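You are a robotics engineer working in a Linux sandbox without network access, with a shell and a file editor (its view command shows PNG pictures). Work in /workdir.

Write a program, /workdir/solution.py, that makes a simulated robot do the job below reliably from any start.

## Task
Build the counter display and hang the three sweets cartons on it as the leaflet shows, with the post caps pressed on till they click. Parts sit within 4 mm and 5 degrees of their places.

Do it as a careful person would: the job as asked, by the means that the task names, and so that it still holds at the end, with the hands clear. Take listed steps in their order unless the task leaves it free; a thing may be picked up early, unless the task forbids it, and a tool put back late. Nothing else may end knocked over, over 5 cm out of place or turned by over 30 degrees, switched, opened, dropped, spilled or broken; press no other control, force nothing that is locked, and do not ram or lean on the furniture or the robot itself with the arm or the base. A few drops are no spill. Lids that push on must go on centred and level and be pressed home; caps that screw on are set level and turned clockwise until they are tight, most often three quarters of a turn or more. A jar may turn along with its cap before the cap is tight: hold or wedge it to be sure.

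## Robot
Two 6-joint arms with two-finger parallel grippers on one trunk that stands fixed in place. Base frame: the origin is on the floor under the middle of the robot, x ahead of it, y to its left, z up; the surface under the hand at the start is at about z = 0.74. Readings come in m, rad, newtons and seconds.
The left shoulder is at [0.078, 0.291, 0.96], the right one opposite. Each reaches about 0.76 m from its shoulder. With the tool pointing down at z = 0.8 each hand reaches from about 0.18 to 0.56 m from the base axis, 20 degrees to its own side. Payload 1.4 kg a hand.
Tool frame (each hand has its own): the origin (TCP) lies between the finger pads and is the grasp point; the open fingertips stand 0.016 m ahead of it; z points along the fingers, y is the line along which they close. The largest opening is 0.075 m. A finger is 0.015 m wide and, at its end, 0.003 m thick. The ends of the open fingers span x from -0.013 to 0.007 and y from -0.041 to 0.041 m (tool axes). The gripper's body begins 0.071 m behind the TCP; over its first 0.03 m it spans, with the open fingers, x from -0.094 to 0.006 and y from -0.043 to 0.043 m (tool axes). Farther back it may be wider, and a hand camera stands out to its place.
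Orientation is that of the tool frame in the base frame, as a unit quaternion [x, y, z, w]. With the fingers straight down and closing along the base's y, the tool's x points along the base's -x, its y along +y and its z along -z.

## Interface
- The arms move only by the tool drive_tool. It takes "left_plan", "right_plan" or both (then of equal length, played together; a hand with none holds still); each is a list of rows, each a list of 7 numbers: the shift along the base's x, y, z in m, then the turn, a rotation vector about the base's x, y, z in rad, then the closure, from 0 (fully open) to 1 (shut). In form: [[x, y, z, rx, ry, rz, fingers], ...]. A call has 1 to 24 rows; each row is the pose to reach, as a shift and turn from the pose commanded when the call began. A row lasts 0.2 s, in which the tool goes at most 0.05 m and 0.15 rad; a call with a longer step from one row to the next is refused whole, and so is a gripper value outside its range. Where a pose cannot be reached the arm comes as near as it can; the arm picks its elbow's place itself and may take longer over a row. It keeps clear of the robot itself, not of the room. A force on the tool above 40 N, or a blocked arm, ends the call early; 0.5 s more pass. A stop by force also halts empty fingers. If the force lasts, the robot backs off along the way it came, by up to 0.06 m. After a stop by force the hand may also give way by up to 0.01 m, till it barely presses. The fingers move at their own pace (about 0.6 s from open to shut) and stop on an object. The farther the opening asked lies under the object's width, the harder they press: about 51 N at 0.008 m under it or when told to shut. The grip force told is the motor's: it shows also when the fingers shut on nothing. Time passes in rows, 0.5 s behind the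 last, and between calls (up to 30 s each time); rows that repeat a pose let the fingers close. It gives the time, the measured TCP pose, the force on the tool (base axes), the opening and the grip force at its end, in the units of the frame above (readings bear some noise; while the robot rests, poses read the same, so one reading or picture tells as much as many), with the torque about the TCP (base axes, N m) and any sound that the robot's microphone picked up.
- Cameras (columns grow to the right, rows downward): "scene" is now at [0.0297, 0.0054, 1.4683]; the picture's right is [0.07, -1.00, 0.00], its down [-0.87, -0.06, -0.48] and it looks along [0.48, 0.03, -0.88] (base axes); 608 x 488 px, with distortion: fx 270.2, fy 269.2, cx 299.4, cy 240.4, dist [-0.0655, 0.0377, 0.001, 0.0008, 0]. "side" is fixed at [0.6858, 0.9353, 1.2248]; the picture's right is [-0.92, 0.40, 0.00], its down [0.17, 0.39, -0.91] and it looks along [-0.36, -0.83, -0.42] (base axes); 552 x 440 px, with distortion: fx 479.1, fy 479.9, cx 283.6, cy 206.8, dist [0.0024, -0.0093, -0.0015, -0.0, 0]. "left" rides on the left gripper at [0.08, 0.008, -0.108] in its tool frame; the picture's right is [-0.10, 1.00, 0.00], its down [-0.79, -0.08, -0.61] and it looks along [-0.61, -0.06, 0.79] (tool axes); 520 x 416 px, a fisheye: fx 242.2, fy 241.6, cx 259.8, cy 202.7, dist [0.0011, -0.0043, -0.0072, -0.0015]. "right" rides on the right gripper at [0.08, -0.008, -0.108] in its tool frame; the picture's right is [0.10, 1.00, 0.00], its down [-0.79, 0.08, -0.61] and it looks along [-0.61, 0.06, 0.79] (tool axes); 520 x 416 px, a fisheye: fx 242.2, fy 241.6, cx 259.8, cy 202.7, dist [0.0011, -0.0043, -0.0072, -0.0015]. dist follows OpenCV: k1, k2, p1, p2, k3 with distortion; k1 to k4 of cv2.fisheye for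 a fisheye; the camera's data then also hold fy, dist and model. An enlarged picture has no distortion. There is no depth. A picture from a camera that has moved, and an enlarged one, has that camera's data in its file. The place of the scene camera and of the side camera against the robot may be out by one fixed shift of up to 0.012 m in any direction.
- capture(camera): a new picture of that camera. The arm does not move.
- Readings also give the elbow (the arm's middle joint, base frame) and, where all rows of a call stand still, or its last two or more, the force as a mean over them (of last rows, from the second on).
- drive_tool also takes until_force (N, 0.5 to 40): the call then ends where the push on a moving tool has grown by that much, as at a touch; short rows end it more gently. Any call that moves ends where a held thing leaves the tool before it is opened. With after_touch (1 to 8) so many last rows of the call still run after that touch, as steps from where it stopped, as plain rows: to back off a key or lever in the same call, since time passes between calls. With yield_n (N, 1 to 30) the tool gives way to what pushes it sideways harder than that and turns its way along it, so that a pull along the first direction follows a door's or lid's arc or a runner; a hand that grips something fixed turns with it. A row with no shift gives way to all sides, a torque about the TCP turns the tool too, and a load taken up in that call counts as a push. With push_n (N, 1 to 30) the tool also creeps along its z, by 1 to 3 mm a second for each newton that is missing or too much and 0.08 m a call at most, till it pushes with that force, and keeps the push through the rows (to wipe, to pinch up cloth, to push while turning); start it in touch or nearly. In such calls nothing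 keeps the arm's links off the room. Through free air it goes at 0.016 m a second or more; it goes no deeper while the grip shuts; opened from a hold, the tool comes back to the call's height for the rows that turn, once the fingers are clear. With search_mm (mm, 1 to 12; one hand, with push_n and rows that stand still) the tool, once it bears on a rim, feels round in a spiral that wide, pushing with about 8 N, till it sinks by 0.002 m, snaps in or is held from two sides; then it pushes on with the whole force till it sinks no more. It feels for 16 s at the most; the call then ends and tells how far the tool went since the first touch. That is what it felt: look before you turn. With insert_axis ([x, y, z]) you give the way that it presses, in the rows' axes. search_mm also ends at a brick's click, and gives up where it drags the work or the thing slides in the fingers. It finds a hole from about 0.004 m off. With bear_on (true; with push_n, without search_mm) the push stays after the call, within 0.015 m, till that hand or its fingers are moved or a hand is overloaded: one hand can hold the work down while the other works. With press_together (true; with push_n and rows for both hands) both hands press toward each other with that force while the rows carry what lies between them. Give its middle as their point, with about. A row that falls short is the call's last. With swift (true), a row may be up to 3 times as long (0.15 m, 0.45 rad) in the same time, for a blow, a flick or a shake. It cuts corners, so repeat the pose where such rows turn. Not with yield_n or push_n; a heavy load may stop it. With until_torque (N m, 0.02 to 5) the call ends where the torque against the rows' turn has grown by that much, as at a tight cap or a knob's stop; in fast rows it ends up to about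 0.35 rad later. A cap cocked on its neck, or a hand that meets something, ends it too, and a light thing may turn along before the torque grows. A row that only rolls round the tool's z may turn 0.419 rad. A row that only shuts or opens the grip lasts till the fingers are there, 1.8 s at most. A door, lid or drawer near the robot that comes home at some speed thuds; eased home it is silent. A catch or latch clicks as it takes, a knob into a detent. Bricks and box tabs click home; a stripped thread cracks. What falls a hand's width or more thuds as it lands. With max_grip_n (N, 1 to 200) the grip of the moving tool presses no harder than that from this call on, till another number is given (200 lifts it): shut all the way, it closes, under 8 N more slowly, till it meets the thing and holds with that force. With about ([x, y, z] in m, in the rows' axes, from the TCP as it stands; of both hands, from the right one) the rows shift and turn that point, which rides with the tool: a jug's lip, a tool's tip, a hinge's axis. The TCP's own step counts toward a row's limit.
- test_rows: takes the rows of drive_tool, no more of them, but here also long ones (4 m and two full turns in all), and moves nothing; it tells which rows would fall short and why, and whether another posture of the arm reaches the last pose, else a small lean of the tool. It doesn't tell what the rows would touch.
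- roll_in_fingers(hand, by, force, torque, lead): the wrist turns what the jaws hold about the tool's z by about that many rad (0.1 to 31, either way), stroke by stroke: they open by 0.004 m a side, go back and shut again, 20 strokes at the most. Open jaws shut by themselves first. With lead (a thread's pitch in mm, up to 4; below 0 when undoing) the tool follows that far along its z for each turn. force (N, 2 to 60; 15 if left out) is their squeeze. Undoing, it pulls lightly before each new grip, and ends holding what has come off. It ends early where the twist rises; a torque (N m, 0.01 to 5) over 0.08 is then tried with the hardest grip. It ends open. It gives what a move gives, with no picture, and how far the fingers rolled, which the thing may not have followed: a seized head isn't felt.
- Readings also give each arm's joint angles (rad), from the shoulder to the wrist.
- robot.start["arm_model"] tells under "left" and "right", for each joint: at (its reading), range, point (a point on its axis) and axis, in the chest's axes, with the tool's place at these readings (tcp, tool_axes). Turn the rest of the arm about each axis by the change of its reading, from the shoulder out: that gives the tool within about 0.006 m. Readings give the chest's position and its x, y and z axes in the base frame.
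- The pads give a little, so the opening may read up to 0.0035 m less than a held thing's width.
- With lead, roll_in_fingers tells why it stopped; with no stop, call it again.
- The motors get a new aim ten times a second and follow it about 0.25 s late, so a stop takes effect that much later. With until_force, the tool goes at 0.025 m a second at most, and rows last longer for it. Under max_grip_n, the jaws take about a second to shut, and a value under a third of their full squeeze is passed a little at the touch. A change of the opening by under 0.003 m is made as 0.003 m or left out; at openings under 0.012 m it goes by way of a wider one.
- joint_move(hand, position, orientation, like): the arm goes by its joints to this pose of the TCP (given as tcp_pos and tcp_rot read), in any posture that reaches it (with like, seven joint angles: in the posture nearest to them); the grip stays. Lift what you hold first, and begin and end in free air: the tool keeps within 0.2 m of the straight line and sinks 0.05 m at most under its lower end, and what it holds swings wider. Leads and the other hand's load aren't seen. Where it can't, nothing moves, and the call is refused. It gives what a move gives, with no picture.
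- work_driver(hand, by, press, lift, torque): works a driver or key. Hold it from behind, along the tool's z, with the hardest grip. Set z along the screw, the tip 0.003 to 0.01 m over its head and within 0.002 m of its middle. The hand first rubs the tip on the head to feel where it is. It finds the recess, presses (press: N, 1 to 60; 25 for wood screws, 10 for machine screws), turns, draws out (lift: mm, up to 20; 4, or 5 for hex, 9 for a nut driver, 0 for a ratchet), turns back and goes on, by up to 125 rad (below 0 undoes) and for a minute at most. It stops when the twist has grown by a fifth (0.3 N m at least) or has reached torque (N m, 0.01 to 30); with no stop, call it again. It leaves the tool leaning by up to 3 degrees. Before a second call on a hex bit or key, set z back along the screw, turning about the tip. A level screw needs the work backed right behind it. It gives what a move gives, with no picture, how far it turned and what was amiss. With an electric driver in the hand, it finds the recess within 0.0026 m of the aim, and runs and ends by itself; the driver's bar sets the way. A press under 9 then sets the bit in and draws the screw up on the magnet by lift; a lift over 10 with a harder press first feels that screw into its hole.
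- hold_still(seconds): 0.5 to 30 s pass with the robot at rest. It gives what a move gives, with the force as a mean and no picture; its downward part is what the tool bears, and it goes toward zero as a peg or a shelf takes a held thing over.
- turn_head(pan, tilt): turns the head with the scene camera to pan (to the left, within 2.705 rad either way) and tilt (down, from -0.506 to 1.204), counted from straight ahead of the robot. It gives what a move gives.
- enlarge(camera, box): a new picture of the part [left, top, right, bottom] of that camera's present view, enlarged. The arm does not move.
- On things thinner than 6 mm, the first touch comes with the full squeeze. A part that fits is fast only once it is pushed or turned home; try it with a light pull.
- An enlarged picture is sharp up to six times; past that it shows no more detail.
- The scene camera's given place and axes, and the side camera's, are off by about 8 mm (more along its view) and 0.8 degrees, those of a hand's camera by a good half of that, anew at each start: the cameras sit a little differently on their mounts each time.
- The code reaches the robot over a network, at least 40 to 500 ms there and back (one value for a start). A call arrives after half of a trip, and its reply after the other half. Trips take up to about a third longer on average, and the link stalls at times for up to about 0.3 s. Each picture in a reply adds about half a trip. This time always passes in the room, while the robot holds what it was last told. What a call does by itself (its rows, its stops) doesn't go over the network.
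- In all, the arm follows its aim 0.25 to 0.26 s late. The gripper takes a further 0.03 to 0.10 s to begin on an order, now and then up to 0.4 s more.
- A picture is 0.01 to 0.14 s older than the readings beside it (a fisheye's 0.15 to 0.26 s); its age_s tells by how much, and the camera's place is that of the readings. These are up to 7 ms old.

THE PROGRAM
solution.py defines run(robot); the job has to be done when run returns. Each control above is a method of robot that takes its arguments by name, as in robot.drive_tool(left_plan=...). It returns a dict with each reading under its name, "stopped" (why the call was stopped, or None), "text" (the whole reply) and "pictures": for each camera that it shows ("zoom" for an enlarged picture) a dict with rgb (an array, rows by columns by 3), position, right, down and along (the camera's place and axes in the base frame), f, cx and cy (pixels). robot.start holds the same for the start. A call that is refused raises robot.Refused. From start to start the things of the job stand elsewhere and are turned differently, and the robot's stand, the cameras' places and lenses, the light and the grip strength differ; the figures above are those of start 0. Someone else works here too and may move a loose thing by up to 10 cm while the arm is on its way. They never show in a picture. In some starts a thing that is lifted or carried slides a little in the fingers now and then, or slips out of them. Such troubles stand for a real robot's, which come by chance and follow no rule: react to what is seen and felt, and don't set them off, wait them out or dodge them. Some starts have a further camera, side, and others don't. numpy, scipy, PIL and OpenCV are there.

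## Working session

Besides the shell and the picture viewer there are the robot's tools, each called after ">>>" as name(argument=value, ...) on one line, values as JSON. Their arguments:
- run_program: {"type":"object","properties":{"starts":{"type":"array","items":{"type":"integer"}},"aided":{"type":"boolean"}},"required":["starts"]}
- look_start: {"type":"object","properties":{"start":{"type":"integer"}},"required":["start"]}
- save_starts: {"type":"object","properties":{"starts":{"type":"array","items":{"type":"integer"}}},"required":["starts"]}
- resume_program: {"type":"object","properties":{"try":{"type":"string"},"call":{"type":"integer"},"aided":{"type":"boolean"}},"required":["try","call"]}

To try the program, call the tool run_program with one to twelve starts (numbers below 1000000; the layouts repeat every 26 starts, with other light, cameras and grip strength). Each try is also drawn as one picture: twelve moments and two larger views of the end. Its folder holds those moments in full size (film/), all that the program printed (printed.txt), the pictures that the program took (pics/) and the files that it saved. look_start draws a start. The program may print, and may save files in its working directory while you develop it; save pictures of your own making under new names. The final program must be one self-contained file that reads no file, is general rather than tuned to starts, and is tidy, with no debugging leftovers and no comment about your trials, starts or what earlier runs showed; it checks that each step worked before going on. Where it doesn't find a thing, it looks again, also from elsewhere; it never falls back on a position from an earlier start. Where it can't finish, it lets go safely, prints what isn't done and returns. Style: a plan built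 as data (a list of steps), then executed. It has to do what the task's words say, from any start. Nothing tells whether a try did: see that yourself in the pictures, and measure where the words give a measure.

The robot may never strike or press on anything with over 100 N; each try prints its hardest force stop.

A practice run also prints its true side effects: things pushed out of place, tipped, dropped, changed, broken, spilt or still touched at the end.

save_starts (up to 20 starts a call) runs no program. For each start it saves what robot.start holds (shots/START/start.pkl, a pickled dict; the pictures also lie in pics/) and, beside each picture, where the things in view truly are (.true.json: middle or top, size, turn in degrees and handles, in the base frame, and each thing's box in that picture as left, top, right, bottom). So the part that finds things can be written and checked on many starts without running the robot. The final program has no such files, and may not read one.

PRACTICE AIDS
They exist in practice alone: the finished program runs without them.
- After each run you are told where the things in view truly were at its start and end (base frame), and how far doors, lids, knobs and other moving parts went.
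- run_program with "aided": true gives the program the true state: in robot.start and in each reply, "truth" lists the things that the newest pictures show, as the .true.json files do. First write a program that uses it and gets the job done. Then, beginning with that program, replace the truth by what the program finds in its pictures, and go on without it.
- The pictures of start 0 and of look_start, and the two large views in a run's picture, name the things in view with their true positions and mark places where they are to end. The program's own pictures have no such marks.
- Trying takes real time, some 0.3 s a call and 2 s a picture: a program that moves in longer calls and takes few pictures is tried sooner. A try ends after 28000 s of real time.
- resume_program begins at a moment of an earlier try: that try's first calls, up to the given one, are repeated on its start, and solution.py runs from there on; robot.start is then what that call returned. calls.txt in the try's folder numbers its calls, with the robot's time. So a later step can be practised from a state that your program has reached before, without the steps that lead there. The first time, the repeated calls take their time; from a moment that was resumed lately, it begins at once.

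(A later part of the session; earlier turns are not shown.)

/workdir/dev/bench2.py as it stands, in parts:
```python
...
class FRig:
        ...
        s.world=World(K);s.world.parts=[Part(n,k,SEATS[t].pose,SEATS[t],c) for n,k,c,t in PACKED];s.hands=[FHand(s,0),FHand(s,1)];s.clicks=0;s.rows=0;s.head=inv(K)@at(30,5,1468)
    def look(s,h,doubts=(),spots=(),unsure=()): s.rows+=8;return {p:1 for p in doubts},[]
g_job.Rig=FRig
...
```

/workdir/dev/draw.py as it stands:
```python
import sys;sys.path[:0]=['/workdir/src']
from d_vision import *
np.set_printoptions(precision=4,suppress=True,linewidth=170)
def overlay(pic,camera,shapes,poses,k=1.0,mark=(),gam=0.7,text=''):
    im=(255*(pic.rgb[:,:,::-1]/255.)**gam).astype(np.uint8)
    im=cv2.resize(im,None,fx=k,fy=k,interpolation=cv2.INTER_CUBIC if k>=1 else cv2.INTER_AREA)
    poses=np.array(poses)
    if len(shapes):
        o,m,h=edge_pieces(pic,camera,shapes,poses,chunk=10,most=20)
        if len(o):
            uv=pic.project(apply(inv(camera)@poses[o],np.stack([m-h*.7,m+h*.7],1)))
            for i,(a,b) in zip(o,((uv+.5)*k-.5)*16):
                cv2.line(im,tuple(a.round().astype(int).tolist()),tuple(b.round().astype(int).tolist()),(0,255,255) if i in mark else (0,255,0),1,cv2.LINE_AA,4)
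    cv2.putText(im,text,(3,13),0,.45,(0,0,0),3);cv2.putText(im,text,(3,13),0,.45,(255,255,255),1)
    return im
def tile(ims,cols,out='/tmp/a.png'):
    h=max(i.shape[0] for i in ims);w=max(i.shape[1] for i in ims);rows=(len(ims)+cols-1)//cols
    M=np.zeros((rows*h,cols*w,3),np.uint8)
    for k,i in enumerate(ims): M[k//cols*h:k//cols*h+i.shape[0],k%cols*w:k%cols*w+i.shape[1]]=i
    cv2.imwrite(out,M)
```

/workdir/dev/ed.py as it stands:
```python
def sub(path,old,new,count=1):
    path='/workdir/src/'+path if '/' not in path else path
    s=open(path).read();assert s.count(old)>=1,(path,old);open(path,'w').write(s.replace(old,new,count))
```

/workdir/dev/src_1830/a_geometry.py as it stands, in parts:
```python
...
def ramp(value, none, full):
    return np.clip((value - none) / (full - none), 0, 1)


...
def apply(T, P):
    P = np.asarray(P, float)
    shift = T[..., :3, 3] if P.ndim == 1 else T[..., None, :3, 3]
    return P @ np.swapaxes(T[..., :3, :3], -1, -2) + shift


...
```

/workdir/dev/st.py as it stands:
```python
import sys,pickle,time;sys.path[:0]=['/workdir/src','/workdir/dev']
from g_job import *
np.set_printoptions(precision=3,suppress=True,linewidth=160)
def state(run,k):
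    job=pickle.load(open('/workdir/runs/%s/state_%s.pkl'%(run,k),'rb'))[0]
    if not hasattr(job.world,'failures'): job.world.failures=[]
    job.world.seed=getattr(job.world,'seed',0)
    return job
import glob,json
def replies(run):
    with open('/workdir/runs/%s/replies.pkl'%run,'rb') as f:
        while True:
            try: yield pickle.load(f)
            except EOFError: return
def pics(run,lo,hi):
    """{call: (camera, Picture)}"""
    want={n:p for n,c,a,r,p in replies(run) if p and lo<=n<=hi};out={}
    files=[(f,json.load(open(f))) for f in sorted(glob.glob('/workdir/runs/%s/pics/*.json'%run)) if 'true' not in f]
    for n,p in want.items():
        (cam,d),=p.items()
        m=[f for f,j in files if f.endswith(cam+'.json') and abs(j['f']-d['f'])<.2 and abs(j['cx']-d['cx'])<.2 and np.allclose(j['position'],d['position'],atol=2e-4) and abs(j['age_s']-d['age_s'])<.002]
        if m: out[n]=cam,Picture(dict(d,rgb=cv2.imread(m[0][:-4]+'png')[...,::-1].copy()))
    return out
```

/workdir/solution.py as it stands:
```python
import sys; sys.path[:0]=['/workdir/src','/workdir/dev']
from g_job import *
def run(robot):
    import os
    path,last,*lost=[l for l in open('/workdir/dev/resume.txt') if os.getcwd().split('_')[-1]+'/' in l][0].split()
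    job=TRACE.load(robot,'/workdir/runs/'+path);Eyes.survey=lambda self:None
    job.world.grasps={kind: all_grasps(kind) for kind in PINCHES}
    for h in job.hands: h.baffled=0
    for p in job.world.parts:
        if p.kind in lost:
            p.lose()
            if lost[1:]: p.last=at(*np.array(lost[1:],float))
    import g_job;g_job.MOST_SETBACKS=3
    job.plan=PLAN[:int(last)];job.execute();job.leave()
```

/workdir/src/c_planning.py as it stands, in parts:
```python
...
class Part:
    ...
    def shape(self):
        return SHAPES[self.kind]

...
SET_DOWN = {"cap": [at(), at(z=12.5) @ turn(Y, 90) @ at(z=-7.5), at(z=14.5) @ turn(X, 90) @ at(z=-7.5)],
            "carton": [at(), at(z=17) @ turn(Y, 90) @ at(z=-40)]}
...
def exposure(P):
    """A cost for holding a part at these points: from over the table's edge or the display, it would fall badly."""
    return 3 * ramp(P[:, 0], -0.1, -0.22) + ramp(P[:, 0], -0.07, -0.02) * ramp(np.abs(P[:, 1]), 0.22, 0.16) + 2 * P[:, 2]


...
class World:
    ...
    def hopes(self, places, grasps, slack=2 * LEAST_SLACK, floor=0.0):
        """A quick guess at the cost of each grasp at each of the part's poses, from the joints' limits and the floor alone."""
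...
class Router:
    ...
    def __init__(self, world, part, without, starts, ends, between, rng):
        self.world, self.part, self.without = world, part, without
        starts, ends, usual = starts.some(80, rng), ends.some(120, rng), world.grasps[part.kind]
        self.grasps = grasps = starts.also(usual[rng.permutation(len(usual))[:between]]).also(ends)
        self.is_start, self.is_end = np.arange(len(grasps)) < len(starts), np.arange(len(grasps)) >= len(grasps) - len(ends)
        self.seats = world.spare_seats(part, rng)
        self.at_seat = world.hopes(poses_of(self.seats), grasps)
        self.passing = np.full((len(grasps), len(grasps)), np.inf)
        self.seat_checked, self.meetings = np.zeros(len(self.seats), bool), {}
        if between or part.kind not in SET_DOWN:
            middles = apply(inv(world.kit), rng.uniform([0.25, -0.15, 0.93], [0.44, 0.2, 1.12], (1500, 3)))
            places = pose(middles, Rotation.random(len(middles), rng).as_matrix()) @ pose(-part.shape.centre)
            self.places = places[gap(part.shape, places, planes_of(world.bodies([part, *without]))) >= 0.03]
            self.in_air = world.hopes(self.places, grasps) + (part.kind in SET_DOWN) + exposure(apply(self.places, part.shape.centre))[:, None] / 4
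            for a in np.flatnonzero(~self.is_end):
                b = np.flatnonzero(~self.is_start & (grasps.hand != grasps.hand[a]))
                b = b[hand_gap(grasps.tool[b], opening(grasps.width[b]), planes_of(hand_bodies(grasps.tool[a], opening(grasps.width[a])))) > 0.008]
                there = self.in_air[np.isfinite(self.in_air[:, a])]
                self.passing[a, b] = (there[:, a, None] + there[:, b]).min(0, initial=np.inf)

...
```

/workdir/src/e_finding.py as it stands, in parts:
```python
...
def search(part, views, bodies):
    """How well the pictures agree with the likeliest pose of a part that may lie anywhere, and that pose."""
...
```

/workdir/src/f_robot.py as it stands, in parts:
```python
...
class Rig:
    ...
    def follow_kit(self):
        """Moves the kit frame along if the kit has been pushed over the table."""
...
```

```bash
cd /workdir; cat dev/t32.py | head -40 | cut -c1-220; grep -h "leg notched" runs/02[0-9]*/trace.txt | head -8 | cut -c1-220; cat dev/tracing.py | cut -c1-240 | head -90
```

```text
# natural slips: where they happened and where the part came to rest
from st import *
import os,re
NAMES={'post':'grooved post','plain':'plain peg','notched':'notched peg','hook':'hook','sign':'sign','cap':'cap','red':'red sw','yellow':'yellow sw','pink':'pink sw'}
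for d in sorted(glob.glob('/workdir/runs/0[12]*')):
    if not os.path.exists(d+'/trace.txt') or not os.path.exists(d+'/replies.pkl'): continue
    ev=[(int(m[1]),m[2],m[3]) for m in re.finditer(r'\[(\d+) [^\]]*\] TROUBLE the (\w+).* slipped out of the (\w+)',open(d+'/trace.txt').read())]
    if not ev or 'drop' in open(d+'/solution.py').read()[:600]: continue
    run=os.path.basename(d);R={n:(c,a,r) for n,c,a,r,p in replies(run)}
    K=None
    for n in sorted(R):
        c=[t['centre'] for t in R[n][2].get('truth') or [] if t['name']=='plain pegboard']
        if c: K=np.array([c[0][0]+.03,c[0][1]-.315,.749]);break
    if K is None: continue
    for n,kind,hand in ev:
        m=max([k for k in R if k<=n and 'left the tool' in str(R[k][2].get('stopped'))] or [n]);m=m if m>n-3 else n
        if m not in R: continue
        tcp=np.array(R[m][2][hand+'_tcp_pos'])
        def T(k): return [t for t in R[k][2].get('truth') or [] if NAMES[kind] in t['name'] and 'tilt' in t]
        before=T(max(k for k in R if k<m and T(k)));later=[k for k in R if k>n+6 and T(k)]
        if not later: continue
        after=T(later[0]);t=max(after,key=lambda t:min(norm(np.subtract(t['centre'],b['centre'])) for b in before))
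        took=max([k for k in R if k<m and 'max_grip_n' in R[k][1]] or [m])
        print(run[:3],run[9:],kind.ljust(7),'t+%2.0f'%(R[m][2]['time_s']-R[took][2]['time_s']),'w%.0f'%(R[took][2][hand+'_width']*1e3),'at',((tcp-K)*1e3).round().astype(int),'->',((t['centre']-K)*1e3).round().astype(int)
[170 281/344] leg notched pegboard 1.3 left at [-2.0, 35.0, 92.0] z [0.77, 0.0, -0.64] w49 -> grooves notched [25.0, 0.0, 115.0]
[183 300/362] leg notched pegboard 1.3 left at [-2.0, 35.0, 92.0] z [0.77, 0.0, -0.64] w49 -> grooves notched [25.0, 0.0, 115.0]
[124 245/278] leg notched pegboard 1.3 left at [-2.0, 35.0, 92.0] z [0.77, 0.0, -0.64] w49 -> grooves notched [25.0, 0.0, 115.0]
[136 268/300] leg notched pegboard 1.3 left at [-2.0, 35.0, 92.0] z [0.77, 0.0, -0.64] w49 -> grooves notched [25.0, 0.0, 115.0]
[123 187/234] leg notched pegboard 1.3 left at [-2.0, 35.0, 92.0] z [0.77, 0.0, -0.64] w49 -> grooves notched [25.0, 0.0, 115.0]
[135 206/252] leg notched pegboard 1.3 left at [-2.0, 35.0, 92.0] z [0.77, 0.0, -0.64] w49 -> grooves notched [25.0, 0.0, 115.0]
[114 192/225] leg notched pegboard 1.3 left at [-2.0, 35.0, 92.0] z [0.77, 0.0, -0.64] w49 -> grooves notched [25.0, 0.0, 115.0]
[126 213/243] leg notched pegboard 1.3 left at [-2.0, 35.0, 92.0] z [0.77, 0.0, -0.64] w49 -> grooves notched [25.0, 0.0, 115.0]
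import sys,os,time,pickle,copy
from draw import *
NAMES={'post':'grooved post','plain':'plain pegboard','notched':'notched pegboard','sign':'header sign','hook':'display hook','cap':'post cap','carton':'sweets carton','foot':'stand foot'}
class Trace:
    def __init__(s): s.n=0;s.k=0;s.t0=time.time();s.truth=[];s.K=None;s.f=None;s.t=0
    def say(s,*a):
        if s.f is None: s.f=open('trace.txt','a',buffering=1)
        print('[%d %.0f/%.0f]'%(s.n,s.t,time.time()-s.t0),*a,file=s.f)
    def call(s,rig,control,args,reply):
        s.n+=1;s.t=reply.get('time_s',s.t)
        m=__import__('resource').getrusage(0).ru_maxrss>>10
        if m>getattr(s,'mem',0)+25: s.mem=m;s.say('MEM',m)
        with open('replies.pkl','ab') as f: pickle.dump((s.n,control,args,{k:v for k,v in reply.items() if k!='pictures'},{c:{k:v for k,v in d.items() if k!='rgb'} for c,d in reply.get('pictures',{}).items()}),f)
        if reply.get('truth'):
            s.truth=reply['truth']
            if s.K is None:
                c=[t['centre'] for t in s.truth if t['name']=='plain pegboard']
                if c: s.K=pose([c[0][0]+.03,c[0][1]-.315,.749])
        if control=='drive_tool':
            h='left' if 'left_plan' in args else 'right';o={k:v for k,v in args.items() if 'plan' not in k}
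            snd=[l for l in reply['text'].split('\n') if 'sound' in l.lower() or 'heard' in l.lower()]
            snd+=[l[:150] for l in reply['text'].split('\n') if 'out of reach' in l]
            if o or reply['stopped'] or snd: s.say('   drive',h,len(args[h+'_plan']),o,'F',reply[h+'_force'],'w',reply[h+'_width'],reply[h+'_finger_force'],reply['stopped'] or '',*snd)
    def drove(s,hand,postures,options):
        s.last=step_between(hand.arm.frames(postures[-1])[-1],hand.arm.frames(hand.joints)[-1])
        s.say('      miss',hand.name[0],len(postures),(s.last[:3]*1000).round(1).tolist(),(s.last[3:]/DEG).round(1).tolist(),'dq',((hand.joints-postures[-1])/DEG).round(2).tolist())
    def err(s,part):
        if s.K is None or part.pose is None: return ''
        c=apply(part.pose,part.shape.centre+([0,0,0] if part.kind!='foot' else [0,0,-.0016]))
        ts=[t for t in s.truth if NAMES[part.kind] in t['name'] and 'tilt' in t]
        if not ts: return ''
        t=min(ts,key=lambda t:norm(apply(inv(s.K),t['centre'])-c))
        yaw=(np.arctan2(part.pose[1,1],part.pose[0,1])/DEG-t['yaw']+90)%180-90
        return 'ERR%s yaw%.0f tilt %.0f/%d'%((1000*(c-apply(inv(s.K),t['centre']))).round(1).tolist(),yaw,np.arccos(part.pose[2,2].clip(-1,1))/DEG,t['tilt'])
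    def look(s,rig,hand,pics,cameras,shapes,poses,found,fit,doubts,quality):
        s.k+=1;sd=np.sqrt(np.diag(np.linalg.inv(fit.information)))
        u=np.array([1e3]*3+[57.3]*3);f=lambda v:'['+' '.join('%.1f'%a for a in v*u)+']'
        out='look%03d %s m%.2f/%d cam%s'%(s.k,hand.name[0],fit.match.mean() if len(fit.match) else 0,len(fit.match),f(fit.x[:6]))
        for k,p in enumerate(doubts): out+=' | %s q%.2f d%s %s'%(p.kind,quality[p],f(fit.x[12+6*k:18+6*k]),s.err(p))
        s.say(out);os.makedirs('looks',exist_ok=True)
        tile([overlay(p,c,shapes,found,1,range(len(doubts)),text='%d'%s.k) for p,c in zip(pics,cameras)],len(pics),'looks/%03d.jpg'%s.k)
        light=[]
        for p in pics: q=copy.copy(p);q.smooth=None;light.append(q)
        pickle.dump(dict(pics=light,cameras=cameras,poses=poses,found=found,kinds=[p.kind for p in doubts],doubts=list(doubts.values()),hand=hand.index,read=hand.read,tool=hand.tool,width=hand.reading('width'),
            world=[(p.kind,p.pose,p.seat and p.seat.name,p.colour) for p in rig.world.parts],truth=s.truth,K=s.K,mat=rig.mat,mount=hand.calibration.mount,joints=[h.joints for h in rig.hands],bases=[h.arm.base for h in rig.hands],kit=rig.wor
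    def found(s,job,part,score=None,views=()):
        import e_finding
        s.say('found',part.name,None if part.pose is None else (1000*apply(part.pose,part.shape.centre)).round().tolist(),s.err(part),' '.join('v%.2f m%.2f(t%.0f)'%(d[2],d[1],np.arccos(d[4][2,2].clip(-1,1))/DEG) for d in sorted(e_finding.DE
        best=sorted(e_finding.DEBUG,key=lambda d:-d[0]*d[1])[:1]
        for d in best:
            os.makedirs('looks',exist_ok=True);s.k+=1
            tile([overlay(v.pic,v.camera,[part.shape],[d[4]],1,[0],text='%d'%s.k) for v in d[5]],len(d[5]),'looks/%03d.jpg'%s.k)
        e_finding.DEBUG.clear()
    def leg(s,job,part,leg):
        if leg is None: return s.say('leg',part.name,None)
        g=leg.grasp;s.say('leg',part.name,'%.1f'%leg.cost,HANDS[g.hand],'at',(1000*g.tool[:3,3]).round().tolist(),'z',g.tool[:3,2].round(2).tolist(),'w%.0f'%(g.width*1000),'->',leg.seat.name,(1000*leg.seat.pose[:3,3]).round().tolist())
    def save(s,job,name):
        robot=job.rig.robot;job.rig.robot=None;reply=job.rig.reply;job.rig.reply=None;earlier=job.eyes.earlier;job.eyes.earlier={}
        pickle.dump((job,s.K,s.n),open('state_%s.pkl'%name,'wb'));job.rig.robot=robot;job.rig.reply=reply;job.eyes.earlier=earlier;s.say('STATE',name,'call',s.n)
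    def load(s,robot,path):
        job,s.K,s.n=pickle.load(open(path,'rb'));job.rig.robot=robot;job.rig.reply=robot.start;return job
TRACE=Trace()
```

```bash
cd /workdir; cat src/f_robot.py
```

```text
from e_finding import *  # DEV
from tracing import TRACE  # DEV


# ---------------------------------------------------------------- moving and looking

class Trouble(Exception):
    """A step did not go as planned; the job looks again and goes on from what it finds."""


def read_joints(reply, name):
    return np.array(reply[name + "_joint angles"])[[0, 1, 3, 4, 5, 6]]


class Hand:
    """One arm with its gripper and camera. Poses are true ones, in the kit frame."""

    def __init__(self, rig, index):
        self.rig, self.index, self.name = rig, index, HANDS[index]
        self.arm = rig.world.arms[index]
        start = rig.robot.start
        told = self.arm.shoulder @ links(self.arm.side, read_joints(start, self.name))[-1]
        self.calibration = Calibration(self.arm, inv(told) @ Picture(start["pictures"][self.name]).told)
        self.local = np.eye(4)      # what the last picture showed beyond the calibration
        self.aim = self.read        # the readings that the arm would come to if nothing held it back
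        self.closure = 0.0
        self.part = self.grasp = None
        self.shown = False          # whether the head has measured how the part sits in the fingers
        self.baffled = 0            # how many looks in a row have not made it out

    def reading(self, what):
        return self.rig.reply[f"{self.name}_{what}"]

    @property
    def read(self):
        return read_joints(self.rig.reply, self.name)

    @property
    def joints(self):
        return self.calibration.true_joints(self.read)

    @property
    def tool(self):
        return self.local @ self.calibration.tool(self.read)

    @property
    def load(self):
        return self.part and (self.part.shape, inv(self.grasp.tool))

    def bodies(self):
        return self.arm.bodies(self.joints, self.reading("width"))

    def drive(self, postures, **options):
        """Goes through true postures, a row each; tells why it stopped, if it did."""
        reads = [self.aim]
        for goal in map(self.calibration.read_joints, postures):
            step = step_between(*links(self.arm.side, np.array([reads[-1], goal]))[-1])
            reads += list(np.linspace(reads[-1], goal, int(max(norm(step[:3]) / 0.047, norm(step[3:]) / 0.142)) + 2)[1:])
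        told = links(self.arm.side, np.array(reads))[-1]
        for first in range(0, len(reads) - 1, 24):
            rows = step_between(told[first], told[first + 1:first + 25])
            reply = self.rig.call("drive_tool", **{self.name + "_plan": np.c_[rows, np.full(len(rows), self.closure)].tolist()}, **options)
            stopped = reply["stopped"]
            self.aim = self.read if stopped or "out of reach" in reply["text"] else reads[first + len(rows)]
            if stopped:
                break
        TRACE.drove(self, postures, options)  # DEV
        if "left the tool" in str(stopped):
            self.shown = False
            self.rig.call("hold_still", seconds=1)
        if self.part:
            self.part.pose = self.tool @ inv(self.grasp.tool)
        for hand in self.rig.hands:
            hand.feel()
        return stopped

    def feel(self):
        if self.part and self.reading("width") < self.grasp.width * 0.4:
            part, self.part, self.grasp = self.part, None, None
            part.lose()
            raise Trouble(f"the {part.name} slipped out of the {self.name} hand")

    def slide(self, *stops, step=0.012, **options):
        """Goes straight to each of the tool poses in turn."""
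        stops = (self.local @ self.calibration.tool(self.aim), *stops)
        poses = np.concatenate([[*straight(a, b, step, 0.08), b] for a, b in zip(stops, stops[1:])])
        return self.drive(self.arm.solve(inv(self.local) @ poses), **options)

    def off(self, T, points=np.zeros((1, 3))):
        """How far points that ride with the tool are, at the most, from where tool pose T would put them."""
        return norm(apply(self.tool, points) - apply(T, points), axis=1).max()

    def above(self, T):
        """How far the held part's corners are, at the most, above where tool pose T would put them."""
        return apply((self.tool - T) @ inv(self.grasp.tool), self.part.shape.corners)[:, 2].max()

    def settle(self, T, tolerance, points=np.zeros((1, 3))):
        """Takes up what the soft joints leave over, in free air."""
        for _ in range(3):
            if self.off(T, points) < tolerance:
                break
            self.aim = self.read
            self.slide(T)

    def press(self, T, force):
        """Stays at tool pose T and bears down with a force, by leading each soft joint as far as it will give."""
        q = self.arm.solve(inv(self.local) @ T)
        heights = self.arm.frames(q + 1e-5 * np.eye(7, 6, -1))[-1][:, 2, 3]
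        lead = -force * (heights[1:] - heights[0]) / 1e-5 / STIFFNESS
        return self.drive(np.linspace(self.calibration.true_joints(self.aim), q + lead, 4)[1:])

    def lift_clear(self):
        """Raises a held part that stands in something, or lets it go if the arm can't. Tells whether it moved."""
        if not self.part:
            return False
        poses = pose(np.arange(0, 250, 5)[:, None] * MM * Z) @ self.tool
        clear = gap(self.part.shape, poses @ inv(self.grasp.tool), planes_of(self.rig.world.bodies([self.part])))
        if clear[0] > 2 * MM:
            return False
        q = self.arm.solve(poses)
        room = self.arm.gap(q, self.reading("width"), self.rig.world.planes(self.index, [self.part]))
        within = np.logical_and.accumulate((self.arm.slack(q) > 0) & (room > min(room[0], 0) - 2 * MM))
        best = np.where(within, clear.clip(None, 0.015).round(3), -1).argmax()
        TRACE.say("lift clear", 5 * best, clear[[0, best]])  # DEV
        if clear[best] < -2 * MM or best and self.slide(poses[best], until_force=15):
            name = self.part.name
            self.unload()
            raise Trouble(f"the {name} does not lift clear")
        return best > 0

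    def travel(self, q, width=None):
        """Goes to a posture round everything that is in the way; the fingers take the opening meanwhile."""
        other = self.rig.hands[1 - self.index]
        self.lift_clear()
        self.local, self.aim = np.eye(4), self.read
        planes = planes_of(self.rig.world.bodies([self.part]) + other.bodies())
        widest = max(self.reading("width"), width or 0)
        path = Wayfinder(self.arm, self.rig.world.rng, (self.joints, q), lambda q: self.arm.gap(q, widest, planes, self.load)).find()
        if path is None or self.arm.slack(q) < 0 or self.arm.gap(q[None], width or widest, planes, self.load)[0] < -2 * MM:
            raise Trouble(f"no free way for the {self.name} arm")
        if width is not None:
            self.closure = 1 - width / OPEN
        postures = []
        for a, b in zip(path, path[1:]):
            fine = self.arm.frames(np.linspace(a, b, 41))[-1]
            steps = step_between(fine[:-1], fine[1:])
            rate = max(norm(steps[:, :3], axis=1).max() / 0.045, norm(steps[:, 3:], axis=1).max() / 0.138, np.abs(b - a).max() / 10)
            n = int(40 * rate) + 1
            postures += [a + (b - a) * t / n for t in (0.4, *(np.arange(n - 1) + 1.3), n - 0.15, n)]
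        stopped = self.drive(postures)
        miss = norm(step_between(self.tool, self.arm.frames(q)[-1])[:3])
        if stopped or miss > 0.02:
            raise Trouble(f"the {self.name} arm did not get through: {stopped}")

    def travel_to(self, T, width=None):
        self.travel(self.arm.solve(T), width)

    @property
    def idle(self):
        return not self.part and np.abs(self.joints - PARKED).max() > 0.15

    def park(self):
        if self.idle:
            self.travel(PARKED)

    def withdraw(self):
        """Parks an empty hand. If it has just lost a part or finds no free way, it first feels its way back and up."""
        if self.idle and self.closure == 1:
            self.feel_away()
            self.fingers(0.7)
        try:
            self.park()
        except Trouble:
            self.feel_away()
            self.park()

    def feel_away(self):
        self.aim = self.read
        self.slide(at(z=15) @ self.tool @ at(z=-35), until_force=8)

    def fingers(self, closure, **options):
        self.closure = closure
        self.rig.call("drive_tool", **{self.name + "_plan": [[0] * 6 + [closure]]}, **options)

    def take(self, part, grasp):
        self.fingers(1, max_grip_n=float(grasp.force))
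        width, least = self.reading("width"), grasp.width * (1 - grasp.skew) - 4 * MM
        if not max(least, 1.5 * MM) < width < grasp.width + 3 * MM:
            self.fingers(1 - opening(grasp.width) / OPEN)
            return False
        self.part, self.grasp = part, replace(grasp, cost=np.zeros(()), leeway=np.array(2.5 * MM), width=np.minimum(grasp.width, width + 2 * MM))
        part.seat, part.last, part.clicked, self.shown, self.baffled = None, None, False, False, 0
        return True

    def let_go(self):
        width, self.part, self.grasp = self.grasp.width, None, None
        self.fingers(1 - opening(width) / OPEN)

    def unload(self):
        """The last resort for a part that has no place to go: it is lowered till it touches something, and let go."""
        if part := self.part:
            self.slide(at(z=-1000 * self.tool[2, 3]) @ self.tool, until_force=5)
            self.let_go()
            part.lose()
            self.feel_away()


class Rig:
    """The robot with both hands and the head camera, and what is known of the things before it."""

    def __init__(self, robot):
        self.robot, self.reply, self.clicks = robot, robot.start, 0
        self.fold_arms()
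        self.call("turn_head", pan=0, tilt=0.95)
        self.head_picture = self.capture("scene")
        kit = find_foot(self.head_picture)
        self.world = World(kit)
        self.world.parts = [Part(name, kind, SEATS[seat].pose, SEATS[seat], colour) for name, kind, colour, seat in PACKED]
        self.head = inv(kit) @ self.head_picture.told
        self.fit_head([self.head_picture], np.r_[sigmas(8, 0.8)[:5], 2 * DEG])
        kit = self.head_picture.told @ inv(self.head)
        self.world.place(pose([*kit[:2, 3], MAT_Z * MM], rot(Z, np.arctan2(kit[1, 0], kit[0, 0]))))
        self.hands = [Hand(self, i) for i in (0, 1)]
        self.mat = {name: mat_colour(self.head_picture, self.head, self.world.standing()) for name in ("scene", *HANDS)}

    def call(self, control, **arguments):
        try:
            reply = getattr(self.robot, control)(**arguments)
        except self.robot.Refused as refusal:
            raise Trouble(f"{control} was refused: {refusal}")
        if "left_width" in reply:
            self.reply = reply
        self.clicks += any(sound in str(reply.get("heard")) for sound in ("snap", "click"))
        TRACE.call(self, control, arguments, reply)  # DEV
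        return reply

    def fold_arms(self):
        """Swings both arms out to the sides, high over the table and out of the head's view."""
        plans = {}
        for name, side in zip(HANDS, (1, -1)):
            T = links(side, np.linspace(read_joints(self.reply, name), PARKED, 23))[-1]
            plans[name + "_plan"] = np.c_[step_between(T[0], T[1:]), np.zeros(22)].tolist()
        self.call("drive_tool", **plans)

    def capture(self, camera):
        return Picture(self.call("capture", camera=camera)["pictures"][camera])

    def enlarge(self, camera, whole, points):
        """An enlarged picture round points, which are given in the camera's frame."""
        uv = whole.project(points).clip(0, whole.size)
        width = np.clip((np.ptp(uv, axis=0) * [1, 1.25]).max() * 1.15 + 10, whole.size[0] / 6, whole.size[0])
        half = np.array([0.5, 0.4]) * width
        middle = ((uv.min(0) + uv.max(0)) / 2).clip(half, whole.size - half)
        box = np.r_[middle - half, middle + half].astype(int).tolist()
        return Picture(self.call("enlarge", camera=camera, box=box)["pictures"]["zoom"])

    def arms(self):
        return [body for hand in self.hands for body in hand.bodies()]

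    def fit_head(self, pics, doubt):
        shapes, poses = zip(*self.world.bodies(self.world.loose()))
        fit = fit_cameras(pics, shapes, lambda x: ([twist(x) @ self.head] * len(pics), np.array(poses)), np.diag(doubt**2))
        if fit.quality() < SURE:
            raise Trouble("the kit is not to be seen on the table")
        self.head = twist(fit.x) @ self.head

    def follow_kit(self):
        """Moves the kit frame along if the kit has been pushed over the table."""
        pic, (shapes, poses) = self.capture("scene"), zip(*self.world.bodies(self.world.loose()), *self.arms())
        still, moved = (fit_cameras([pic], shapes, lambda x: ([twist(x) @ self.head], np.array(poses)), np.diag(spread**2))
                        for spread in (sigmas(0.5, 0.05), sigmas((25, 25, 0.1), (0.01, 0.01, 3))))
        TRACE.say("kit", "%.2f %.2f" % (still.quality(), moved.quality()), (moved.x / sigmas(1, 1)).round(1))  # DEV
        if moved.quality() > max(0.44, still.quality() + 0.12):
            before = self.head
            self.head = twist(moved.x) @ before
            self.fit_head(self.tiles(), sigmas((2, 2, 0.1), (0.01, 0.01, 0.3)))
            self.world.kit = self.world.kit @ before @ inv(self.head)
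            for hand in self.hands:
                hand.calibration.told_base = self.head @ inv(before) @ hand.calibration.told_base
                hand.calibration.learn(0)

    def tiles(self):
        """The whole work top in enlarged pictures from the head."""
        return [self.enlarge("scene", self.head_picture, apply(inv(self.head), np.array(rect(span(120, x), span(150, y), 20)) * MM))
                for x in (-120, 150) for y in (-430, -145, 145, 430)]

    def head_views(self, pics):
        return [View(pic, self.head, self.arms(), self.mat["scene"]) for pic in pics]

    def look(self, hand, doubts=(), spots=(), unsure=()):
        """Fits the hand's camera, and each part in doubts (part: covariance about its middle), to new pictures.

        spots are groups of points to enlarge, with the hand's camera and with the head's. Parts in unsure are left out.
        Gives how well each doubted part matches (nan if it is out of sight), and the views.
        """
        calibration, doubts, world = hand.calibration, dict(doubts), self.world
        whole = self.capture(hand.name)
        read = joints_for(hand.arm.side, inv(hand.arm.shoulder) @ whole.told @ inv(calibration.told_mount))
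        camera, J, scatter = calibration.expect(read)
        if hand.part:
            hand.part.pose = camera @ inv(calibration.mount) @ inv(hand.grasp.tool)
        parts = list(doubts) + [p for p in world.parts if p not in doubts and p not in unsure and p.pose is not None]
        own = hand.bodies()
        bodies = [(p.shape.bare() if p in world.loose() and p not in doubts else p.shape, p.pose) for p in parts]
        bodies += world.furniture() + self.hands[1 - hand.index].bodies() + own
        shapes, poses = [b[0] for b in bodies], np.array([b[1] for b in bodies])
        riding = [k for k, p in enumerate(parts) if p is hand.part] + list(range(len(bodies) - len(own), len(bodies)))
        centres = pose(np.array([p.shape.centre for p in doubts]).reshape(-1, 3))

        def enlarged(name, picture, eye):
            found = []
            for points in spots:
                seen = apply(inv(eye), points)
                shown = picture.shows(seen)
                if (shown & ~hidden(points, eye[:3, 3], planes_of(self.arms()))).mean() > 0.15:
                    found.append(self.enlarge(name, picture, seen[shown]))
            return found

        near, far = [whole] + enlarged(hand.name, whole, camera), enlarged("scene", self.head_picture, self.head)

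        def place(x):
            moves = twist(x.reshape(-1, 6))
            T = poses.copy()
            T[:len(doubts)] = T[:len(doubts)] @ centres @ moves[2:] @ inv(centres)
            T[riding] = camera @ moves[0] @ inv(camera) @ T[riding]
            return [camera @ moves[0]] * len(near) + [self.head @ moves[1]] * len(far), T

        prior = block_diag(2 * (J @ calibration.cov @ J.T + scatter), np.diag(sigmas(0.3, 0.02) ** 2), *doubts.values())
        fit = (fit_edges if doubts or spots else fit_cameras)(near + far, shapes, place, prior)
        if not (doubts or spots) and fit.quality() < 0.37:
            raise Trouble(f"the {hand.name} hand's camera does not make out the kit")
        cameras, found = place(fit.x)
        calibration.update(J, scatter, prior[:6, :6], fit.x[:6], np.linalg.inv(fit.information)[:6, :6])
        tool = cameras[0] @ inv(calibration.mount)
        hand.local = tool @ inv(calibration.tool(read))
        quality = {part: fit.quality(k) if (fit.owner == k).sum() >= 10 else np.nan for k, part in enumerate(doubts)}
        for k, part in enumerate(doubts):
            if fit.quality(k) > SURE:
                part.pose = found[k]
                if part is hand.part:
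                    hand.grasp = replace(hand.grasp, tool=inv(part.pose) @ tool)
        colour = mat_colour(whole, cameras[0], world.standing() + self.arms())
        self.mat[hand.name] = self.mat[hand.name] if colour is None else colour
        TRACE.look(self, hand, near + far, cameras, shapes, poses, found, fit, doubts, quality)  # DEV
        return quality, [View(pic, cameras[0], self.arms(), self.mat[hand.name]) for pic in near] + self.head_views(far)


SURE = 0.3      # the share of a part's edges that must show for it to count as seen
PACKED = [("foot", "foot", "black", "mat"),
          *[("post", "post", "blue", f"holder {i}") for i in (0, 1)],
          ("plain pegboard", "plain", "blue", "rack plain"),
          ("notched pegboard", "notched", "white", "rack notched"),
          *[("hook", "hook", "metal", f"rail {i}") for i in (0, 1, 2)],
          ("sign", "sign", "red", "rack sign")]
```

```bash
cd /workdir; python3 - <<'E' | head -70
import glob,re
from collections import Counter
for f in sorted(glob.glob('runs/0[123]*/trace.txt')):
    L=[l for l in open(f) if 'miss' not in l and 'MEM' not in l]
    for i,l in enumerate(L):
        if 'leg notched' in l and '-> air' in l:
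            seg=L[i+1:i+22]
            k=next((j for j,s in enumerate(seg) if "'max_grip_n'" in s),None)
            if k is None: continue
            w=re.search(r' w ([\d.]+)',seg[k])[1]
            tilts=[m[1] for s in seg[:k] if (m:=re.search(r'tilt (\d+)/',s))]
            after=seg[k+1:k+9]
            bad=any('slipped' in s for s in after)
            if float(w)>0.02 and tilts and (int(tilts[-1])>25 or bad): print(f[5:-10],w,tilts[-1],'SLIP' if bad else '')
E
cat /tmp/b2a.txt | cut -c1-400 | head
```

```text
031_start302 0.0471 86 SLIP
0 (0.415 0.08) 8s rows 527s <behind cap 1.1 1.2 4.8> cap:l>table(4) plain:l>air(7) hook:r>notch 1(5) hook:r>rail 0(7) cap:l>top 0(6) pink:r>table(7) 
5 (0.415 0.08) 7s rows 528s plain:l>air(7) hook:r>rail 0(6) cap:l>table(7) <path 0s room 15 n4> <path 0s room 16 n4> red:r>table(6) 
13 (0.465 -0.02) 7s rows 555s plain:l>air(8) <path 0s room 14 n5> hook:r>rail 0(7) sign:l>air(7) cap:r>table(7) yellow:r>table(7) pink:r>table(6) 
```

```bash
cd /workdir; PYTHONPATH=dev python3 - <<'E'
from ed import sub
sub('src/c_planning.py','''            self.in_air = world.hopes(self.places, grasps) + (part.kind in SET_DOWN) + exposure(apply(self.places, part.shape.centre))[:, None] / 4
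''','''            self.in_air = world.hopes(self.places, grasps) + (part.kind in SET_DOWN) + exposure(apply(self.places, part.shape.centre))[:, None] / 4
            by_a_tooth = (part.kind == "notched") & (grasps.width > 0.02)
            self.in_air += 3 * by_a_tooth * ramp(self.places[:, 2, 2:3], 0.95, 0.3)
''')
E
cat dev/bench3.py | cut -c1-200 | head -40; OMP_NUM_THREADS=1 timeout 500 python3 dev/bench3.py 0 8 notched 2>&1 | cut -c1-260 | head -20; cp dev/main_dev.py solution.py; cat solution.py
```

```text
# random drops: python3 bench3.py first last [kinds]
from bench2 import *
def stable(kind):
    sh=SHAPES[kind];h=ConvexHull(sh.corners);com=sh.centre if kind!='hook' else np.array([-.008,0,-.018]);com=com if kind!='carton' else np.array([0,0,.03])
    out={}
    for s,e in zip(h.simplices,h.equations):
        a,b,c=h.points[s];p=com-(e[:3]@com+e[3])*e[:3]
        u=np.linalg.lstsq(np.c_[b-a,c-a],p-a,rcond=None)[0]
        if u.min()>-1e-6 and u.sum()<1+1e-6: out[tuple(e[:3].round(2))]=e[:3],-(e[:3]@com+e[3])
    low=min(d for _,d in out.values())
    return [Rotation.align_vectors([-Z],[n])[0].as_matrix() for n,d in out.values() if d<2.1*low]
def scene(n,kinds=None):
    rng=np.random.default_rng(n);i=int(rng.integers(26));job=make(i);w=job.world
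    ks=[k for k,s in enumerate(PLAN) if s.action=='place' and (not kinds or s.kind in kinds)]
    k=int(rng.choice(ks))
    if k>2:
        try: job.clear_behind()
        except Trouble: pass
    for s in PLAN[:k]:
        if s.action=='place':
            p=job.candidates(s)[0];p.lay(SEATS[s.goal].pose,SEATS[s.goal]);p.clicked=True;job.finished.add(s)
    for h in job.hands: h.read=h.aim=PARKED
    s=PLAN[k];p=job.candidates(s)[0];goal=SEATS[s.goal];a=p.middle[:2];b=goal.pose[:2,3]
    air=apply(inv(w.kit),[.33,.03,1])[:2];Rs=stable(p.kind);planes=planes_of(w.standing([p]))
    while True:
        c=rng.dirichlet([.5,.5,.3])@np.array([a,b,air])+rng.normal(size=2)*.035
        T=dropped(p.shape,c[None],rot(Z,rng.uniform(0,7))@Rs[rng.integers(len(Rs))])
        if T[0,2,3]+(T[0,2,:3]@p.shape.corners.T).min()<.011 and gap(p.shape,T,planes)[0]>-.0005 and apply(w.kit@T[0],p.shape.centre)[0]>.15: break
    p.lay(T[0]);job.undone=lambda:[s for s in PLAN[:k+1] if not job.is_done(s)];job.clear_behind=lambda:None
    return job,p,'%d L%d %s at %s up %s'%(n,i,s.goal,(p.middle*1000).round().astype(int).tolist(),p.pose[2,:3].round(1).tolist())
if __name__=='__main__':
    for n in range(int(sys.argv[1]),int(sys.argv[2])):
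        job,p,name=scene(n,sys.argv[3:]);log.clear();t=time.time();job.execute()
        print('FAIL' if job.undone() else 'ok',name,'%.0fs'%(time.time()-t),*log[:6],flush=True)
FAIL 0 L22 grooves notched at [-37, -14, 13] up [-1.0, 0.0, 0.0] 4s <TROUBLE there is no way to get at the notched pegboard > <ile "/workdir/src/g_job.py", line 683, in recover     self.rig.follow_kit()     ^^^^^^^^^^^^^^^^^^^ AttributeError: 'FRig' object has
FAIL 1 L12 grooves notched at [18, 11, 13] up [1.0, 0.0, 0.0] 1s notched:r>air(13) <path 0s room 4 nFalse> <TROUBLE no free way for the right arm > <ile "/workdir/src/g_job.py", line 683, in recover     self.rig.follow_kit()     ^^^^^^^^^^^^^^^^^^^ AttributeEr
FAIL 2 L21 grooves notched at [86, 124, 13] up [-1.0, 0.0, 0.0] 4s <TROUBLE there is no way to get at the notched pegboard > <ile "/workdir/src/g_job.py", line 683, in recover     self.rig.follow_kit()     ^^^^^^^^^^^^^^^^^^^ AttributeError: 'FRig' object has 
ok 3 L21 grooves notched at [-54, 83, 13] up [1.0, 0.0, 0.0] 0s
ok 4 L18 grooves notched at [-15, -6, 13] up [1.0, 0.0, 0.0] 1s notched:r>air(10)
ok 5 L17 grooves notched at [3, 14, 13] up [-1.0, 0.0, 0.0] 0s
ok 6 L11 grooves notched at [-106, 89, 13] up [-1.0, 0.0, 0.0] 3s notched:r>air(12) notched:l>air(5)
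ok 7 L24 grooves notched at [-73, 56, 13] up [1.0, 0.0, 0.0] 0s
import sys; sys.path[:0]=['/workdir/src','/workdir/dev']
from g_job import *
```

```bash
cd /workdir; PYTHONPATH=dev python3 - <<'E'
from ed import sub
sub('dev/bench2.py',"    def look(s,h,doubts","    def follow_kit(s): pass\n    def look(s,h,doubts")
E
(OMP_NUM_THREADS=1 timeout 550 python3 dev/bench3.py 0 14 notched 2>&1 | cut -c1-300 | head -20) & (OMP_NUM_THREADS=1 timeout 550 python3 dev/bench3.py 100 130 2>&1 | cut -c1-200 | head -40 > /tmp/b3.txt); wait; cat /tmp/b3.txt
```

```text
FAIL 0 L22 grooves notched at [-37, -14, 13] up [-1.0, 0.0, 0.0] 34s <TROUBLE there is no way to get at the notched pegboard > <TROUBLE there is no way to get at the notched pegboard > <TROUBLE there is no way to get at the notched pegboard > <TROUBLE there is no way to get at the notched pegboard >
ok 1 L12 grooves notched at [18, 11, 13] up [1.0, 0.0, 0.0] 3s notched:r>air(13) <path 0s room 4 nFalse> <TROUBLE no free way for the right arm > notched:r>air(5) <path 0s room 4 nFalse> <TROUBLE no free way for the right arm >
FAIL 2 L21 grooves notched at [86, 124, 13] up [-1.0, 0.0, 0.0] 27s <TROUBLE there is no way to get at the notched pegboard > <TROUBLE there is no way to get at the notched pegboard > <TROUBLE there is no way to get at the notched pegboard > <TROUBLE there is no way to get at the notched pegboard > 
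ok 3 L21 grooves notched at [-54, 83, 13] up [1.0, 0.0, 0.0] 0s
ok 4 L18 grooves notched at [-15, -6, 13] up [1.0, 0.0, 0.0] 1s notched:r>air(10)
ok 5 L17 grooves notched at [3, 14, 13] up [-1.0, 0.0, 0.0] 0s
ok 6 L11 grooves notched at [-106, 89, 13] up [-1.0, 0.0, 0.0] 3s notched:r>air(12) notched:l>air(5)
ok 7 L24 grooves notched at [-73, 56, 13] up [1.0, 0.0, 0.0] 0s
ok 8 L18 grooves notched at [-13, 35, 13] up [1.0, 0.0, 0.0] 0s
ok 9 L10 grooves notched at [-59, -2, 13] up [-1.0, 0.0, 0.0] 0s
ok 10 L20 grooves notched at [-35, 39, 13] up [1.0, 0.0, 0.0] 1s notched:l>rack notched(12)
ok 11 L3 grooves notched at [-152, 28, 13] up [1.0, 0.0, 0.0] 0s
ok 12 L15 grooves notched at [-24, 5, 13] up [-1.0, 0.0, 0.0] 1s notched:r>air(14)
ok 13 L23 grooves notched at [-55, 104, 13] up [-1.0, 0.0, 0.0] 1s notched:l>air(11)
ok 100 L19 peg 0 at [154, -104, 17] up [-1.0, 0.0, 0.0] 1s red:l>table(8)
ok 101 L8 peg 2 at [-98, -91, 36] up [0.0, -1.0, 0.0] 1s pink:r>table(7)
ok 102 L11 grooves plain at [-19, 17, 13] up [1.0, 0.0, 0.0] 1s <path 0s room 19 n4> plain:r>air(11)
ok 103 L14 notch 0 at [2, -15, 17] up [0.2, -1.0, 0.0] 2s hook:l>air(15) hook:r>notch 0(5)
ok 104 L18 peg 0 at [-111, -242, 17] up [1.0, 0.0, 0.0] 1s red:r>table(6) <path 0s room 15 n5> <path 0s room 19 n4>
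ok 105 L7 top 0 at [-140, 211, 12] up [-1.0, 0.0, 0.0] 1s cap:l>top 0(5)
ok 106 L14 peg 2 at [-67, -32, 36] up [0.0, -1.0, 0.0] 1s pink:r>peg 2(6)
ok 107 L2 top 0 at [47, 49, 22] up [-1.0, 0.0, 0.0] 1s cap:r>table(7)
ok 108 L0 peg 1 at [-159, -229, 26] up [0.0, 1.0, 0.0] 3s yellow:r>air(11)
ok 109 L14 grooves sign at [-94, 160, 3] up [1.0, 0.0, 0.0] 0s sign:l>grooves sign(5)
ok 110 L15 peg 2 at [-77, -92, 17] up [1.0, 0.0, 0.0] 1s pink:l>table(7)
ok 111 L12 socket 1 at [56, -159, 20] up [-1.0, 0.0, 0.0] 0s
ok 112 L5 socket 1 at [-3, -103, 20] up [-1.0, 0.0, 0.0] 0s
ok 113 L7 socket 0 at [61, 29, 22] up [0.0, -1.0, 0.0] 0s post:l>air(7)
ok 114 L4 top 1 at [-5, -67, 22] up [1.0, 0.0, 0.0] 2s cap:l>table(12)
ok 115 L16 top 1 at [47, -160, 22] up [-1.0, 0.0, 0.0] 1s cap:r>table(7)
ok 116 L6 grooves plain at [-70, 156, 13] up [1.0, 0.0, 0.0] 1s plain:r>air(12)
ok 117 L3 peg 1 at [-32, -85, 58] up [0.0, 0.0, 1.0] 0s
ok 118 L10 peg 2 at [-34, -117, 36] up [0.0, 1.0, 0.0] 1s pink:r>peg 2(6)
ok 119 L11 peg 2 at [44, -367, 48] up [0.0, 0.0, 1.0] 0s pink:r>peg 2(4)
ok 120 L8 peg 1 at [-3, -51, 27] up [-1.0, 0.0, 0.0] 4s <TROUBLE there is no way to get at the yellow sweets carton > <TROUBLE there is no way to get at the yellow sweets carton > yellow:r>table(12)
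ok 121 L7 top 0 at [-67, 129, 22] up [-1.0, 0.0, 0.0] 1s cap:r>table(8)
ok 122 L22 peg 0 at [-80, -26, 27] up [1.0, 0.0, 0.0] 1s red:l>peg 0(6)
ok 123 L0 top 0 at [-60, -50, 24] up [0.0, 1.0, 0.0] 0s
ok 124 L22 peg 0 at [-42, -51, 27] up [-1.0, 0.0, 0.0] 1s <path 1s room 6 n5> red:r>peg 0(5)
ok 125 L11 peg 1 at [-129, -109, 17] up [1.0, 0.0, 0.0] 1s yellow:r>table(7) <path 0s room 11 n3>
ok 126 L7 socket 0 at [-28, 39, 20] up [-1.0, 0.0, 0.0] 0s post:l>socket 0(4)
ok 127 L13 socket 0 at [-57, 88, 22] up [0.0, -1.0, 0.0] 0s
ok 128 L18 top 0 at [-9, 160, 24] up [0.0, 1.0, 0.0] 1s cap:l>table(9)
ok 129 L14 notch 0 at [-28, 20, 40] up [-0.9, 0.0, 0.4] 1s hook:r>notch 2(6)
```

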